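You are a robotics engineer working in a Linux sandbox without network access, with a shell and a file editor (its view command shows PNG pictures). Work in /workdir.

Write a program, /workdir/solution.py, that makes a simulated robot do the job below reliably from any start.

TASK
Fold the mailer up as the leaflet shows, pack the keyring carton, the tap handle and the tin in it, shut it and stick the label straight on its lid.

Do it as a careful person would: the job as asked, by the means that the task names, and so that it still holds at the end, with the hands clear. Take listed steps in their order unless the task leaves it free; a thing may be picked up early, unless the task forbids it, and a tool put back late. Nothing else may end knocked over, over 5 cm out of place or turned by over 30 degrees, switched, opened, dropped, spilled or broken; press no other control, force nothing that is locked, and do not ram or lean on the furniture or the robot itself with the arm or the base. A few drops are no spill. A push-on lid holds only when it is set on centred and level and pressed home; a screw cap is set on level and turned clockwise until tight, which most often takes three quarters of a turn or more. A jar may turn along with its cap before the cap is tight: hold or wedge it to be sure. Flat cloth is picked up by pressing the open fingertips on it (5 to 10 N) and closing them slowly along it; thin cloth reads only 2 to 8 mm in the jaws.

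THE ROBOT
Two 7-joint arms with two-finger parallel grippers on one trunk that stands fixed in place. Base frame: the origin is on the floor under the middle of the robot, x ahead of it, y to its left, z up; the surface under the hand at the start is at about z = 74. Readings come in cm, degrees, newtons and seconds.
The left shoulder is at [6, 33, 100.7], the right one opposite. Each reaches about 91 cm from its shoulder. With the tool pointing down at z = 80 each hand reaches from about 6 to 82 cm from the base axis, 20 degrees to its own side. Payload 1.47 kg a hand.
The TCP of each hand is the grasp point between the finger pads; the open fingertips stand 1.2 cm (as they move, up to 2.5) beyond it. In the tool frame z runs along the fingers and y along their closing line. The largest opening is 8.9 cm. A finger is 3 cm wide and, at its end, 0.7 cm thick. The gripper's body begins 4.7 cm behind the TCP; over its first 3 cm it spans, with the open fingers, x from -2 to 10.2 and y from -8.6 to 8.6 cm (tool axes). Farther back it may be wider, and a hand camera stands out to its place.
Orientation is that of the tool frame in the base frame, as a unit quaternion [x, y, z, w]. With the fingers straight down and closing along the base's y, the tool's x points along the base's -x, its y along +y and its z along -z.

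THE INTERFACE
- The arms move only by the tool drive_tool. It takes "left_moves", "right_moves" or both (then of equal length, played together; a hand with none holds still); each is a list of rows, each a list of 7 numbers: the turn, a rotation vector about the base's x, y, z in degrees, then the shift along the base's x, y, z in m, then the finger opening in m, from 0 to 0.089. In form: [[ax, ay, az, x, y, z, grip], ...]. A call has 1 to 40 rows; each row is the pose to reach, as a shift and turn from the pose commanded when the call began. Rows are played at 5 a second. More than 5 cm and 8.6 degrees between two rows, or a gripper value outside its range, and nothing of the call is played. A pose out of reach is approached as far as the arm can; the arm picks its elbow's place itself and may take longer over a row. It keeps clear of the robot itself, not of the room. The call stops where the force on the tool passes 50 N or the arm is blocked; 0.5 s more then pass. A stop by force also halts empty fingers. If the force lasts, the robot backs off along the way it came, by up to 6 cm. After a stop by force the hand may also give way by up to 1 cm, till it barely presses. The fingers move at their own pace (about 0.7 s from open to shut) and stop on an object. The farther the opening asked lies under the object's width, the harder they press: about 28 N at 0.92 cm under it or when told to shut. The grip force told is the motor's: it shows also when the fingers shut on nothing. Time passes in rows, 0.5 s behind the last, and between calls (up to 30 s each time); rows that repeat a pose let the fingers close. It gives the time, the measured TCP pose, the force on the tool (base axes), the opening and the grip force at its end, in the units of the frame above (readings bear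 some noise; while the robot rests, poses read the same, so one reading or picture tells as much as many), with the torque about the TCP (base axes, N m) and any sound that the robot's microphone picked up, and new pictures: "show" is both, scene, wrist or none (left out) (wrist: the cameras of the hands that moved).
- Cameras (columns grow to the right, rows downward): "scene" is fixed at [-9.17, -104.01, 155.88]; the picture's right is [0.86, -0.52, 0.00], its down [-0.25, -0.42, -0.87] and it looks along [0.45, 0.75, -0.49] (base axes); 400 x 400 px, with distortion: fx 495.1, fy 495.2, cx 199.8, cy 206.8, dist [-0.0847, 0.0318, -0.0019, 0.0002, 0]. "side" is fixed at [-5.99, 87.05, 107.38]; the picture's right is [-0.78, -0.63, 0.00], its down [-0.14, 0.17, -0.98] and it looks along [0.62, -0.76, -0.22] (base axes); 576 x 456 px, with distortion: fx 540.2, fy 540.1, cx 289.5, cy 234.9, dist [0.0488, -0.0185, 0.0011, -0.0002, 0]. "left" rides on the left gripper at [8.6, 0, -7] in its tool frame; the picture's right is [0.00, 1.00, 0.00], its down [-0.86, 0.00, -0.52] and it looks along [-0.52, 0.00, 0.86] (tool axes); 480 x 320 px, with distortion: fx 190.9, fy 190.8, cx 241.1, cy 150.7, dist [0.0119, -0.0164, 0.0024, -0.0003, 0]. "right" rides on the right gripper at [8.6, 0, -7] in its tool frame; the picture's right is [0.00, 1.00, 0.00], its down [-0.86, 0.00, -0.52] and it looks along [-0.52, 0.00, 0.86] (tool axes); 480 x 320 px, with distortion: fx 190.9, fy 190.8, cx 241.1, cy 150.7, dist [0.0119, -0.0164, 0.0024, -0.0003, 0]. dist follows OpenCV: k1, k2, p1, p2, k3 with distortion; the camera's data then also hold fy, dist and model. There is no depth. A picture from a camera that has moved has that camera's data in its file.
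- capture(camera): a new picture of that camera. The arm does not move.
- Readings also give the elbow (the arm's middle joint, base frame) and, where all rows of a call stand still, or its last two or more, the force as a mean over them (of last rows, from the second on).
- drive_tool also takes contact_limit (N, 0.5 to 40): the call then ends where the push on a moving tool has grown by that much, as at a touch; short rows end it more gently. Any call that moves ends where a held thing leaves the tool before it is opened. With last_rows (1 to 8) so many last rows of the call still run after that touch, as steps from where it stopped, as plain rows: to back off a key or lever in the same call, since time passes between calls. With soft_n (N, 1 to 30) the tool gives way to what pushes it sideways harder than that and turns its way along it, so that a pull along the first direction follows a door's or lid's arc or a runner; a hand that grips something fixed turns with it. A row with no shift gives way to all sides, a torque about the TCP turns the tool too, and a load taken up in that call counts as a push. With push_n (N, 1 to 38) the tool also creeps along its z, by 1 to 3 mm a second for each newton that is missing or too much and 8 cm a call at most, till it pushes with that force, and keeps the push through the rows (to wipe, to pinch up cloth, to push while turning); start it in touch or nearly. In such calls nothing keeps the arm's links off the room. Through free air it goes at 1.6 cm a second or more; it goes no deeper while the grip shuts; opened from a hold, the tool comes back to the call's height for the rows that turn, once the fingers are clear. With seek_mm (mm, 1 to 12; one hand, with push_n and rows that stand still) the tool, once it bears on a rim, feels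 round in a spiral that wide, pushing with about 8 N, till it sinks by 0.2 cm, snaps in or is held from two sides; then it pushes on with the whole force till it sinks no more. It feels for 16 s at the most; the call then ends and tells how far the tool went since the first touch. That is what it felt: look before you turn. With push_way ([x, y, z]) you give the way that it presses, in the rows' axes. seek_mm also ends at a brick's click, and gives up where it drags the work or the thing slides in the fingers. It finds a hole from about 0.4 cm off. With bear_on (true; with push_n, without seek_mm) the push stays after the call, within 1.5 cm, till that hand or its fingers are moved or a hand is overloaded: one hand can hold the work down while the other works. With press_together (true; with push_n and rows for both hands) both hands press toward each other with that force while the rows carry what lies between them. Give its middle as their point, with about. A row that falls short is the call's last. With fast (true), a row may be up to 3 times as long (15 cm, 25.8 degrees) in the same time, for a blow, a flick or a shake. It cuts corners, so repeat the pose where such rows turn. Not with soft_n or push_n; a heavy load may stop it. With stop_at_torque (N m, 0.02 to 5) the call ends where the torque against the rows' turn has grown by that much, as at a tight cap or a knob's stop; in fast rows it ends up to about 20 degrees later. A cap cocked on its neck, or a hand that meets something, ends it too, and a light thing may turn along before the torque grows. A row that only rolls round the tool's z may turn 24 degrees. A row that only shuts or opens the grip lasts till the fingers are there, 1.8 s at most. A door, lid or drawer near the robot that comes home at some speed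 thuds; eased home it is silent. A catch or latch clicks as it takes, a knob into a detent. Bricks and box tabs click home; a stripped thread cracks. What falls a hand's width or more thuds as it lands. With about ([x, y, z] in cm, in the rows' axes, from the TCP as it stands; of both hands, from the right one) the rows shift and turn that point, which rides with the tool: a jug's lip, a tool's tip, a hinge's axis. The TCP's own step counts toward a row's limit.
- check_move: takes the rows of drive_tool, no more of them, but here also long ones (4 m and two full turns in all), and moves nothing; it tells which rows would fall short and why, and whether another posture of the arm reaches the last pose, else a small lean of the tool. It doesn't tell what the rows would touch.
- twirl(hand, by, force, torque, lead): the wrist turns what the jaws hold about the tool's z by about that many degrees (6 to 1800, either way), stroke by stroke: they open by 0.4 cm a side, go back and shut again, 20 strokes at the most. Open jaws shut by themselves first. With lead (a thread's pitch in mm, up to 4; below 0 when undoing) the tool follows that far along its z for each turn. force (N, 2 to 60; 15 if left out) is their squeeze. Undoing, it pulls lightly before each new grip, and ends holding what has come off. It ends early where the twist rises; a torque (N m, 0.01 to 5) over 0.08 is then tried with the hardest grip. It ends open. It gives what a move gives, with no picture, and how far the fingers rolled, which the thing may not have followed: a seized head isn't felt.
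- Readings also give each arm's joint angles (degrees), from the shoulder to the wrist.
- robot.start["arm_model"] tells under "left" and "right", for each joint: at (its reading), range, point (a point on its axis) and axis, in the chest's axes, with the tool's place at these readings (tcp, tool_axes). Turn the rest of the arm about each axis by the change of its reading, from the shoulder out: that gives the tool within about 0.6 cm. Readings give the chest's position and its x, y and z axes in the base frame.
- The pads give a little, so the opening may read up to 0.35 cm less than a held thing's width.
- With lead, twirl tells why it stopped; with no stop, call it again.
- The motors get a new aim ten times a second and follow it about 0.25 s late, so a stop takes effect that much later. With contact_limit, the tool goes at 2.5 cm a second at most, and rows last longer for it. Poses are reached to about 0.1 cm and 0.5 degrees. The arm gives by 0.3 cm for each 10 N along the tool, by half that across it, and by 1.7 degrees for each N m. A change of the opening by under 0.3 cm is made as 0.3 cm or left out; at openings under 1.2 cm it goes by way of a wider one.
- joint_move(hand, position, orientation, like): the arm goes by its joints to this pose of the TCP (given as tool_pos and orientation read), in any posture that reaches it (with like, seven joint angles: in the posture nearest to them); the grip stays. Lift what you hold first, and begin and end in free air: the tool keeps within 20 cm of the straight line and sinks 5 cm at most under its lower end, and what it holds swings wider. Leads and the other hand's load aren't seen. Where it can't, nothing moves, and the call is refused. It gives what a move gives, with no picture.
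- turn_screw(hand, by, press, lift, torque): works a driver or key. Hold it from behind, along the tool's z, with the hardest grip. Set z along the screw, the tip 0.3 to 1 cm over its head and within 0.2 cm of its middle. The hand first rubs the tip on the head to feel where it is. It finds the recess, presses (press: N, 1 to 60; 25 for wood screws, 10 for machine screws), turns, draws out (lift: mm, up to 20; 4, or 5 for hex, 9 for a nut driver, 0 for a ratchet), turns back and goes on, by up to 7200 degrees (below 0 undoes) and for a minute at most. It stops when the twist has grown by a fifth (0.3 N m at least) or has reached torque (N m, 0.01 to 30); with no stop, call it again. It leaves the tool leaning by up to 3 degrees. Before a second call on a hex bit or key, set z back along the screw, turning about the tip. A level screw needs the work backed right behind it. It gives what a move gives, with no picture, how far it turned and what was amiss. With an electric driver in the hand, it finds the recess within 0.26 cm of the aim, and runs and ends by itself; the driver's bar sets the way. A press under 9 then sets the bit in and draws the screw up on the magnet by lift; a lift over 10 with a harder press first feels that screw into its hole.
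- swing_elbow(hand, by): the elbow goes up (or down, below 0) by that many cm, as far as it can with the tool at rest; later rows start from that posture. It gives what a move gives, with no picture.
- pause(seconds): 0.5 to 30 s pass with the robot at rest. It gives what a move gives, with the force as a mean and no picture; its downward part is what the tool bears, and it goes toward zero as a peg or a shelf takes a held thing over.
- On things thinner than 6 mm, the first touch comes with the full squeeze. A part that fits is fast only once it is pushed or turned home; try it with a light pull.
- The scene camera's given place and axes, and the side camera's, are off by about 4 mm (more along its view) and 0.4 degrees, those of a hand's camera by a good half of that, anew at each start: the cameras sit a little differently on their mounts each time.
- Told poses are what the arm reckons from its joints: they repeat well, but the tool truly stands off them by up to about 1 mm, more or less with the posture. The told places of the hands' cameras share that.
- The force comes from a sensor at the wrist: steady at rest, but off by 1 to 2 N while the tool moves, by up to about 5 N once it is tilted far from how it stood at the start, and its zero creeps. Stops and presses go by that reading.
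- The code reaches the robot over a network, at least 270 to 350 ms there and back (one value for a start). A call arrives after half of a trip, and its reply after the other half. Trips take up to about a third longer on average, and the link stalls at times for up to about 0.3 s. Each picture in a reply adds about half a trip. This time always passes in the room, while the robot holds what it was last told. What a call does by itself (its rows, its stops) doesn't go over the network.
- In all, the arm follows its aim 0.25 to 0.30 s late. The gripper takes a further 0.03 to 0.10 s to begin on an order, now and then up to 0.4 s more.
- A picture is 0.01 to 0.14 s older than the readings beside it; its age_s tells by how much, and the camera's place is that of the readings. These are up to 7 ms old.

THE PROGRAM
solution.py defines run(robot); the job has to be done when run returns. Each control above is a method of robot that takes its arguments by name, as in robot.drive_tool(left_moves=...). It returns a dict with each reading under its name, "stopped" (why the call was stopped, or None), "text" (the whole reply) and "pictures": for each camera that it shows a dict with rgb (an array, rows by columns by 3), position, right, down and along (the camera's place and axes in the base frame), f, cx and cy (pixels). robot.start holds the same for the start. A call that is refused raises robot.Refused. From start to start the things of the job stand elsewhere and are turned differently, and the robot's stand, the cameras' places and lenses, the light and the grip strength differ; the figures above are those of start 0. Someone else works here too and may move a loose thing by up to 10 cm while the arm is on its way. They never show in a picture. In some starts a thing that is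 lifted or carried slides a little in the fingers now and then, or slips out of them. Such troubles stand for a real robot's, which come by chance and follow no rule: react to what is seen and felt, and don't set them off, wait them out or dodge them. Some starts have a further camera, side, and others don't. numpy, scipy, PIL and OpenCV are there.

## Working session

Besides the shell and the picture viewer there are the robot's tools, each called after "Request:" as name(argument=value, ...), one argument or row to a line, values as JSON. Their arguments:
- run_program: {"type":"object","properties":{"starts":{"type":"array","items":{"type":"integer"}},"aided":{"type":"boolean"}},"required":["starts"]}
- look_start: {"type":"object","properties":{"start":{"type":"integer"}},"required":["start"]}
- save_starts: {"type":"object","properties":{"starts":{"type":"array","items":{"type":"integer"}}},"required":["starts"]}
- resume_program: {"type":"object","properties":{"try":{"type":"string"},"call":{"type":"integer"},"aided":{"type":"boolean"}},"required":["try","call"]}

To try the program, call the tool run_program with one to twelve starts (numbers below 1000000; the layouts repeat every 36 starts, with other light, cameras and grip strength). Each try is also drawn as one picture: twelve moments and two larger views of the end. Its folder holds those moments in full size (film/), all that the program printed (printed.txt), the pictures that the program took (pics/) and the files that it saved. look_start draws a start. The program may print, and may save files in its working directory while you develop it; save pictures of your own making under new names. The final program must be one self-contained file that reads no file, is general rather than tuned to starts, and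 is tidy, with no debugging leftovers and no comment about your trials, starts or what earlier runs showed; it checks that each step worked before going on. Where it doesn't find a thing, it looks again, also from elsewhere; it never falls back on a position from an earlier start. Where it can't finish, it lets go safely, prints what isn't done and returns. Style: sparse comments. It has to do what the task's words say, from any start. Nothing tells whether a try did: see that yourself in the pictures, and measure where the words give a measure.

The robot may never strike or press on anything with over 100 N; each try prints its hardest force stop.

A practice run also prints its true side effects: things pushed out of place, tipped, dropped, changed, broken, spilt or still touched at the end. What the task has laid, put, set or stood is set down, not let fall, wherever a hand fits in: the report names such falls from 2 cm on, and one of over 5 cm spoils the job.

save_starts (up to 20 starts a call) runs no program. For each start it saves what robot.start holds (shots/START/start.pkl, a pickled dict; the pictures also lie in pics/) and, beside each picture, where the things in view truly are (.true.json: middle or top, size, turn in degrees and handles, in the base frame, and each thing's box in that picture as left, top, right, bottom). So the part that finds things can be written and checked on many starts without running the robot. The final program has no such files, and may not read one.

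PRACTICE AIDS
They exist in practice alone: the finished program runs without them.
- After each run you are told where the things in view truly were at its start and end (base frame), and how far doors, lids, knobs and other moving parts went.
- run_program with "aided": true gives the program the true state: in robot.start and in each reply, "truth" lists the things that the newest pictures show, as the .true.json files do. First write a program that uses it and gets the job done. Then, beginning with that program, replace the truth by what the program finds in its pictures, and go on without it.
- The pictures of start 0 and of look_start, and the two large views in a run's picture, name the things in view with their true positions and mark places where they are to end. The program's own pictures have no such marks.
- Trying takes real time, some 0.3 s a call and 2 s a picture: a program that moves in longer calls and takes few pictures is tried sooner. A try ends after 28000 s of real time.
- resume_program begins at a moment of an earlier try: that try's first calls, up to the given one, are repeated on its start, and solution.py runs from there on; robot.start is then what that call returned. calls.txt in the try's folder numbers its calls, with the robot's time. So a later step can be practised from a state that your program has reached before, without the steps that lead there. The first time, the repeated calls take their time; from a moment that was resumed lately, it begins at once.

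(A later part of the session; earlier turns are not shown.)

```bash
cd /workdir; wc -l src/*
```

```text
      0 src/__pycache__
    158 src/a_core.py
    150 src/b_arms.py
    146 src/c_mailer.py
    402 src/d_eyes.py
    393 src/e_moves.py
    130 src/f_layout.py
    503 src/g_job.py
   1882 totalwc: src/__pycache__: Is a directory
```

```bash
cd /workdir; cat src/g_job.py
```

```text
from f_layout import *


def tip_of(pose): return pose[0] + pose[1].apply([0, 0, tip_length(pose[2])])
def turned(pose, like): return Frame((0, 0), 0, 0).tip(tip_of(pose), like[1], like[2])


def overhead(s, point, h=20):
    """A pose from which the hand's camera sees the point, past the fingers."""
    away = point[:2] - SHOULDER[s]
    return backed(Frame(point, bearing(away) / 2, point[2]).tip([0, 0, 0], tool(s, 0, 90, ramp(norm(away), 52, 78, 0, 32))), h)


class Job:
    def __init__(self, robot):
        self.arms = Arms(robot)
        self.eyes = Eyes(self.arms)
        self.state, self.items, self.label, self.edge = None, {}, None, None
        self.holds, self.locked, self.folding = dict.fromkeys(HAND), set(), False

    @property
    def box(self): return Box(self.state)
    def others(self, item): return [placed(other.outline, F) for other, F in self.items.items() if other is not item]

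    # Moving

    def home(self, s):
        if not self.folding:
            return np.array([52, 26 * s, TABLE + 38]), tool(s, 38, 90), 0
        p, R, grip = Frame(self.state[:2], np.clip(wrap(self.state[2]), -25, 25)).tip([-8, 20 * s, 23], tool(s, 40, 45))
        return np.r_[max(p[0], 35), p[1:]], R, grip

    def travel(self, s, way):
        x, y, _ = self.arms.cmd[s][0]
        self.arms.prepare(s, way, np.array([np.clip(x, 35, 50), s * max(s * y, 24), TABLE + 36]))

    def ready(self, s, B, *stages):
        """Turns the hand where it stands, in a posture that suits the stages."""
        way = rehearse(self.arms, B, s, stages)
        first = turned(self.arms.cmd[s], way[0])
        self.travel(s, [first, *between(first, way[0]), *way])
        return way[0]

    def begin(self, s, B, *stages):
        self.arms.go(s, [self.ready(s, B, *stages)])

    def move(self, s, pose):
        return self.attempt(self.travel, s, [pose])

    def go_home(self, s):
        self.travel(s, [self.home(s)])

    def finish(self, s):
        self.arms.go(s, away_from(self.arms.cmd[s]))
        self.go_home(s)

    def work(self, s, *stages, frame=None):
        B = frame or self.box
        self.begin(s, B, *stages)
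        for stage in stages:
            stage(self.arms, B, s)
        self.finish(s)

    def room_for(self, s, *stages, frame=None):
        return min(self.arms.room(s, rehearse(self.arms, frame or self.box, s, stages)), 10)

    def handy_work(self, stage, frame):
        self.work(max((-1, 1), key=lambda s: self.room_for(s, stage, frame=frame)), stage, frame=frame)

    def hold(self, s, holder):
        """Has hand s hold the mailer, and frees the other. A half-raised lid would tip the blank if both let go."""
        for _ in range(3):
            B = self.box
            if self.holds[s]:
                held, at = self.holds[s]
                if held is holder and norm(at.o - B.o) < 1.3 and abs(at.yaw - B.yaw) < 5:
                    return
                if held is hold_base and holder is hold_side:
                    self.hold(-s, hold_side)
                else:
                    self.let_go(s)
            if self.holds[-s] and holder is not hold_side:
                self.let_go(-s)
            self.begin(s, B, holder)
            holder(self.arms, B, s)
            self.holds[s] = holder, B
            if self.holds[-s]:
                self.let_go(-s)
            self.look({'front': 90} if holder is hold_front else {})
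        raise Trouble("the mailer doesn't stay where it is held")

    def let_go(self, s):
        A, wider = self.arms, 0.8 if self.holds[s] and self.holds[s][0] is hold_wall else 2.5
        self.holds[s] = None
        if norm(tip_of(A.cmd[s]) - tip_of(self.home(s))) > 6 and A.cmd[s][0][2] < TABLE + 30:
            if A.cmd[s][2] < A.opening(s) - 0.1:
                A.go(s, [A.shifted(s, 0, min(A.opening(s) + wider, 8.9))], dwell=2)
            A.go(s, [A.shifted(s, 1.5 * UP), *away_from(A.shifted(s, 1.5 * UP))])
        self.go_home(s)

    def free_hands(self):
        self.arms.loaded = False
        for s in sorted(HAND, key=lambda s: bool(self.holds[s])):
            for _ in range(3):
                try:
                    self.let_go(s)
                    break
                except Trouble as trouble:
                    print(f'Drawing back: {trouble}')

    def attempt(self, action, *arguments):
        try:
            action(*arguments)
            return True
        except (Trouble, self.arms.robot.Refused) as trouble:
            print(f'Trouble: {trouble}')
            self.free_hands()
            return False

    # Looking

    def survey(self):
        A, E = self.arms, self.eyes
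        for x, y in ((52, 24), (42, 36), (60, 20)):
            for s in sorted(HAND, key=lambda s: s * A.cmd[s][0][1]):
                self.move(s, (np.array([x, y * s, TABLE + 38]), tool(s, 0, 90), 0))
            views = [E.take(name) for name in HAND.values()]
            self.free_hands()
            views += [E.take(name) for name in HAND.values()]
            self.state, self.edge = E.find_blank([E.take('scene')] + views), E.table_edge(views)
            if self.state is not None:
                break
        else:
            raise Unfinished("the mailer wasn't found")
        table = Plan((self.edge, -65), (55, 130), 0.4)
        near = Plan((self.edge, -60), (42, 70), 0.4)
        score, self.label = max((E.find_label(view, near, self.edge) for view in views[1::2]), key=lambda found: found[0])
        if score < 0.9:
            self.seek_label()
        for chain in A.chains.values():
            chain.feeder = self.label.at([4.5, 0, 0])[:2]
        for item in ITEMS:
            score, F = max((E.find_item(item, view, table, self.edge, self.state, self.label) for view in views[::2]), key=lambda found: found[0])
            self.items[item] = F
            if score < 0.7:
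                self.seek(item)
        known = [placed(outline, self.box) for outline in BLANK] + [placed(item.outline, F) for item, F in self.items.items()]
        return Layout(A, self.edge, E.table_end(views[0], self.edge), self.label, E.find_leaflet(views[0], ROOM, known))

    def lookouts(self, s, last, z):
        """Looks from over the place where a thing was last, then from elsewhere: yields each view with the area to search."""
        near = [(last.o + shift, last.o, 20, 15) for shift in ([0, 0, 0], [-7, 5 * s, 4])]
        far = [np.array([x, y * s, z]) for y in (30, 45, 12) for x in (self.edge + 12, self.edge + 30)]
        for over, middle, height, radius in near + [(place, place, 30, 24) for place in far]:
            pose = overhead(s, over, height)
            if s * (pose[0] - self.arms.cmd[-s][0])[1] < 26:
                self.move(-s, (np.array([45, -42 * s, TABLE + 38]), tool(-s, 20, 90), 0))
            if self.move(s, pose):
                yield self.eyes.take(HAND[s]), around(middle, radius, radius / 60)

    def seek(self, item):
        for retry in range(3):
            for k, (view, plan) in enumerate(self.lookouts(1, self.items[item], TABLE)):
                score, F = self.eyes.find_item(item, view, plan, self.edge, self.state, self.label, self.others(item))
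                if score > 0.56:
                    close = k < 2 and norm(F.o - self.items[item].o) < 6
                    self.items[item] = self.eyes.fit_item(item, view, F)[0]
                    if close or retry == 2:
                        return
                    break
        raise Unfinished(f"the {item.name} wasn't found")

    def seek_label(self):
        for retry in range(3):
            for k, (view, plan) in enumerate(self.lookouts(-1, self.label, LABEL_Z)):
                score, F = self.eyes.find_label(view, plan, self.edge)
                if score > 0.75:
                    close = k < 2 and norm(F.o - self.label.o) < 6
                    self.label = self.eyes.fit_label(view, F)[0]
                    if close or retry == 2:
                        return
                    break
        raise Unfinished("the label wasn't found")

    def look(self, expected=None):
        """Finds how the mailer stands now; expected are the angles at which creases that were worked on should rest."""
        for rise in (0, 8, 16):
            state = self.eyes.track([self.eyes.take(name) for name in HAND.values()], self.state, expected or {})
            if state is not None:
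                self.state = state
                return
            self.free_hands()
            for s in HAND:
                self.move(s, backed(self.home(s), rise))
        raise Unfinished('the mailer was lost from sight')

    # Making room

    def slide(self, poses, z, spots, force):
        """Takes a thing through the poses (x, y, yaw) by pressing on it; spots tells where, for each hand."""
        lengths = np.cumsum(np.r_[0, norm(np.diff(poses, axis=0) * [1, 1, 0.25]) + 1e-6])
        marks = lengths[-1] * (1 - cos(np.linspace(0, 180, min(int(lengths[-1] / 0.9) + 8, 40)))) / 2
        poses = np.stack([np.interp(marks, lengths, part) for part in poses.T], 1)
        paths = {s: np.c_[carried([spot], poses)[:, 0], np.full(len(poses), z)] for s, spot in spots.items()}
        for s in paths:
            self.begin(s, None, lambda A, *_: slide(A, paths, force))
        slide(self.arms, paths, force)

    def drag(self, item, spot):
        F = self.items[item]
        self.slide(np.array([[*F.o[:2], 0], [*spot, 0]]), TABLE + item.thick, {1: (0, 0)}, 7)
        self.items[item] = Frame(spot, F.yaw)
        self.arms.go(1, away_from(self.arms.cmd[1]))

    def shove(self, route):
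        """Slides the blank along the route, as far as one stroke goes. The fingers slip, so they go farther than it."""
        way = route - route[0]
        more = 1.35 + 0.5 / max(apart(route[0], route[-1]), 1)
        stroke = route[0] + more * way[np.minimum.accumulate((np.abs(way[:, 2]) <= 52) & (norm(way[:, :2]) <= 18))]
        across = ray(90 - (stroke[0, 2] + stroke[-1, 2]) / 2)
        self.slide(stroke, TABLE + CARD, {s: 10 * s * across for s in HAND}, 15)
        for s in HAND:
            self.finish(s)

    def room_at(self, pose, lead):
        """The room of the arms in the most awkward stages, if the blank lies at the pose; it creeps away as it is worked on."""
        B = Box(np.r_[pose + [0.7, 0, 0], np.zeros(len(CREASES))])
        stages = (lead, lift_back), (lead, lift_front), (-1, hold_side), (-1, fold_back_ear), (1, fold_back_ear), (1, fold_wing)
        return min(self.room_for(s, stage, frame=B) for s, stage in stages)

    def work_place(self, layout):
        """The pose for the folding, the hand that is to lead, and the arms' room there."""
        tried, best = [], (np.inf,)
        for cost, pose, lead in layout.work_places(self.state[:3], self.items):
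            if cost < best[0] and len(tried) < 12 and all(apart(pose, other) > 2 or lead != s for other, s in tried):
                tried.append((pose, lead))
                room = self.room_at(pose, lead)
                best = min(best, (cost + 0.5 * np.clip(9 - room, 0, 20), pose, lead, room), key=lambda choice: choice[0])
        return best[1:]

    def make_room(self):
        """Brings the blank and the items to where the folding can be done; returns the hand that is to lead."""
        layout = self.survey()
        goal, lead, room = self.work_place(layout)
        drags, nudges, fresh, there = 0, 0, None, False
        for _ in range(36):
            now = self.state[:3].copy()
            if not there and apart(now, goal) < 5:
                faults = layout.faults(np.array([now, goal]), lead, 0.8)
                there = nudges > 3 or (faults[0] < faults[1] + 0.1 and self.room_at(now, lead) > min(room, 7) - 2)
            goal = now if there else goal
            route = layout.route(now, goal, self.items)
            drag = layout.next_drag(now, goal, lead, route, self.items) if drags < 9 else None
            if drag:
                if fresh is drag[0]:
                    drags += 1
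                    self.attempt(self.drag, *drag)
                fresh = drag[0]
                self.seek(fresh)
            elif there:
                self.state[2] = wrap(self.state[2])
                return lead
            else:
                fresh, nudges = None, nudges + (apart(now, goal) < 5)
                self.free_hands()
                self.attempt(self.shove, route)
                self.find_blank()
        raise Unfinished("the mailer couldn't be brought within reach")

    def find_blank(self):
        state = self.eyes.find_blank([self.eyes.take(name) for name in HAND.values()])
        if state is None:
            self.survey()
        else:
            self.state = state

    # Folding

    def held_work(self, s, holder, stage):
        self.hold(-s, holder)
        self.work(s, stage)

    def bend(self, s, holder, stage, expected):
        self.attempt(self.held_work, s, holder, stage)
        self.look(expected)

    def settle(self, wants):
        """Works on the first lack that wants() tells of, until there is none; it asks for less as tries go on."""
        tries = Counter()
        while lacks := [want for want in wants() if self.box.angles[want[0]] < want[1] * (1 - 0.07 * tries[want[:2]])]:
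            crease, least, action, *arguments = lacks[0]
            tries[crease, least] += 1
            if tries[crease, least] > 4:
                raise Unfinished(f"the crease {crease} doesn't stay bent")
            action(*arguments)

    def wall_wants(self, lead):
        """In their order: (crease, least angle, what to do about it)."""
        angles, bend = self.box.angles, self.bend
        if angles['back'] < 45:
            yield 'front', 19, bend, lead, hold_base, lift_front, {'front': 31}
        if angles['outer', -lead] < 25:
            yield 'back', 16, bend, lead, hold_base, lift_back, {'back': 25}
            if max(angles['back ear', s] for s in HAND) < 45:
                yield 'back', 83, bend, lead, hold_side, fold_back, {'back': 95, ('back ear', 1): -30, ('back ear', -1): -30}
            for s in (lead, -lead):
                yield ('back ear', s), 76, bend, s, hold_side, fold_back_ear, {('back ear', s): 90, 'back': 75}
            yield 'back', 84, bend, -lead, hold_side, square_back, {'back': 92}
            yield 'front', 58, bend, -lead, hold_side, fold_front, {'front': 72}
        for s in (-lead, lead):
            if angles['outer', s] < 25:
                yield ('front ear', s), 78, bend, s, hold_front, fold_front_ear, {('front ear', s): 92}
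            if side_raised(self.box, s) and not side_rolled(self.box, s):
                yield ('outer', s), 38, bend, s, hold_front, stand_side, {('outer', s): 50}
            if s not in self.locked:
                yield ('inner', s), np.inf, self.side, s

    def lock_side(self, s):
        self.hold(-s, hold_front)
        rise = [right_side] if side_rolled(self.box, s) else [roll_side] if side_raised(self.box, s) else [lift_side, roll_side]
        self.work(s, *rise, close_side, seat_side)

    def side(self, s):
        """The tab clicks into its slot; without that hold the side springs back."""
        self.arms.heard, stood = '', self.box.angles['outer', s] > 84
        self.attempt(self.lock_side, s)
        if 'click' not in self.arms.heard:
            self.look({('outer', s): 50, ('top', s): 55, ('inner', s): 48})
            if not stood or self.box.angles['outer', s] < 84:
                return
        self.locked.add(s)
        for name, angle in (('outer', 90), ('top', 94), ('inner', 85), ('front ear', 90), ('back ear', 90)):
            self.state[SLOT[name, s]] = angle
        self.look({'back': 90})

    def fold_tray(self):
        lead = self.make_room()
        self.folding = True
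        self.free_hands()
        self.find_blank()
        self.settle(partial(self.wall_wants, lead))
        self.free_hands()

    # Packing

    def carry_in(self, item, floor):
        A, B, F = self.arms, self.box, self.items[item]
        turns = [wrap(F.yaw + a - B.yaw - item.turn) for a in (0, 180)] if item.period else [0, 30, -30, 60, -60, 90]
        gaps, fingers = ROOM.gaps(self.others(item)), grid((-1.5, 0, 1.5), np.outer((1, -1), item.width / 2 + np.array([0.5, 1.8])).ravel())

        def stages(F): return lambda A, _, s: pick_up(A, F, s, item), partial(bring, item=item, F=F), partial(stow, item=item, floor=floor)

        def merit(F):
            near = np.interp(ROOM.read(gaps, placed(fingers, F)).min(), (-1, 0.8, 3), (0, 12, 14))
            return min(A.room(1, rehearse(A, B, 1, stages(F))), 12) - 0.02 * abs(F.yaw - B.yaw - item.turn) + near
        F = max((Frame(F.o, B.yaw + item.turn + turn) for turn in turns), key=merit)
        self.begin(1, B, *stages(F))
        try:
            pick_up(A, F, 1, item)
            bring(A, B, 1, item, F)
            stow(A, B, 1, item, floor, self.slid(item, self.items[item].yaw - F.yaw))
        except Trouble:
            if A.loaded and A.opening(1) > item.width - item.squeeze + 0.4:
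                put_back(A, B, 1, item, F)
            elif (np.abs(B.local(A.cmd[1][0])[:2]) < [4, 7]).all():
                return
            raise

    def slid(self, item, turn):
        """How far the held item lies off the fingers' middle, along u and v."""
        B = self.box
        held = Frame(B.at([0, 28, 0]), B.yaw + item.turn + turn, TABLE + 2.5)
        F, found = self.eyes.fit_item(item, self.eyes.take('left'), held, 1.5)
        off = B.R.inv().apply(F.o - held.o)[:2] @ ray(item.turn) * (found > 0.55)
        if abs(off) > 1.5:
            raise Trouble(f'the {item.name} lies off centre in the fingers')
        return off * ray(item.turn)

    def pack(self):
        floor = CARD
        for item in ITEMS:
            for _ in range(5):
                self.seek(item)
                done = self.attempt(self.carry_in, item, floor)
                self.free_hands()
                self.look()
                if done:
                    break
            else:
                raise Unfinished(f"the {item.name} couldn't be packed")
            floor += item.thick
            del self.items[item]

    # Shutting

    def close_lid(self):
        B = self.box
        if B.angles['flap'] > 88 and B.angles['lid'] > 50:
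            return self.handy_work(press_lid, B)

        def stages(s): return lambda A, *_: tuck_flap(A, B, s), lambda A, *_: press_lid(A, B, -s)
        s = max((-1, 1), key=lambda s: min(self.room_for(hand, *stages(s)) for hand in HAND))
        for hand in (-s, s):
            self.begin(hand, B, *stages(s))
        tuck_flap(self.arms, B, s)
        self.finish(s)
        self.look({'lid': 63, 'flap': 106})
        if self.box.angles['flap'] < 88:
            raise Trouble('the flap is not behind the front wall')
        press_lid(self.arms, self.box, -s)
        self.finish(-s)

    def lid_wants(self):
        for s in HAND:
            yield ('wing', s), 84, self.bend, s, hold_wall, fold_wing, {('wing', s): 93}
        s = max((-1, 1), key=lambda s: self.room_for(s, fold_flap))
        yield 'flap', 30, self.bend, s, hold_wall, fold_flap, {'flap': 44, 'lid': 3}

    def shut(self):
        self.settle(self.lid_wants)
        self.free_hands()
        self.look({name: self.box.angles[name] for name in ('lid', 'flap')})
        for _ in range(4):
            self.look({'lid': 91, 'flap': 90} if self.attempt(self.close_lid) else {'lid': 25, 'flap': 65})
            if self.box.angles['lid'] > 72:
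                self.state[[SLOT['lid'], SLOT['flap']]] = 91, 90
                return
        raise Unfinished("the lid doesn't stay shut")

    # Labelling

    def label_place(self, turn=0):
        B = Frame(self.state[:2], self.state[2] + turn)
        return Frame(B.at([0.2, -1.9, 0]), B.yaw, TABLE + 7)

    def label_stages(self, swing):
        return lambda A, _, s: peel_label(A, self.label, s, swing), partial(lay_label, swing=swing), partial(leave_label, swing=swing)

    def label_grasp(self):
        """The swing of the hand about the label's corner, and the turn of the box, with which the arm can do it."""
        best = -np.inf, 0, 0
        for turn in (0, 20, 40, 60):
            for swing in (30, 15, 45, 0, 60, 75, 88):
                room = self.room_for(-1, *self.label_stages(swing), frame=self.label_place(turn))
                best = max(best, (room, swing, turn), key=lambda choice: choice[0])
                if room >= 7:
                    return swing, turn
        return best[1:]

    def turn_box(self, turn):
        self.slide(self.state[:3] + np.linspace(0, [0, 0, 1.2 * turn], 13), TABLE + 6.8, {s: (0, 8 * s) for s in HAND}, 8)
        self.state[2] += turn
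        for s in HAND:
            self.finish(s)

    def stick_label(self, swing):
        A, F = self.arms, self.label_place()
        stages = self.label_stages(swing)
        pin = self.ready(1, F, pin_label)
        self.begin(-1, F, *stages)
        for stage in stages[:2]:
            stage(A, F, -1)
        A.go(1, [pin])
        pin_label(A, F, 1)
        stages[2](A, F, -1)
        self.finish(-1)
        self.let_go(1)

    def put_label(self):
        for _ in range(3):
            self.seek_label()
            for _ in range(3):
                swing, turn = self.label_grasp()
                if not turn:
                    break
                self.free_hands()
                self.attempt(self.turn_box, turn)
                self.look()
            self.attempt(self.stick_label, swing)
            self.look()
            if self.label_on_lid():
                self.attempt(self.handy_work, smooth_label, self.label_place())
                return
        raise Unfinished("the label isn't on the lid")

    def label_on_lid(self):
        goal = self.label_place()
        F, found = self.eyes.fit_label(self.eyes.take('right'), goal, (2, 1.5, 1, 0.6, 0.3, 0.3))
        return found > 0.4


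def run(robot):
    job = Job(robot)
    steps = [('folding the mailer', job.fold_tray), ('packing', job.pack),
             ('shutting the lid', job.shut), ('labelling', job.put_label)]
    for k, (_, step) in enumerate(steps):
        try:
            step()
        except (Unfinished, Trouble, robot.Refused) as reason:
            job.free_hands()
            print(f"Stopped, because {reason}. Not done: {', '.join(name for name, _ in steps[k:])}.")
            return
    print('The mailer is packed, shut and labelled.')
```

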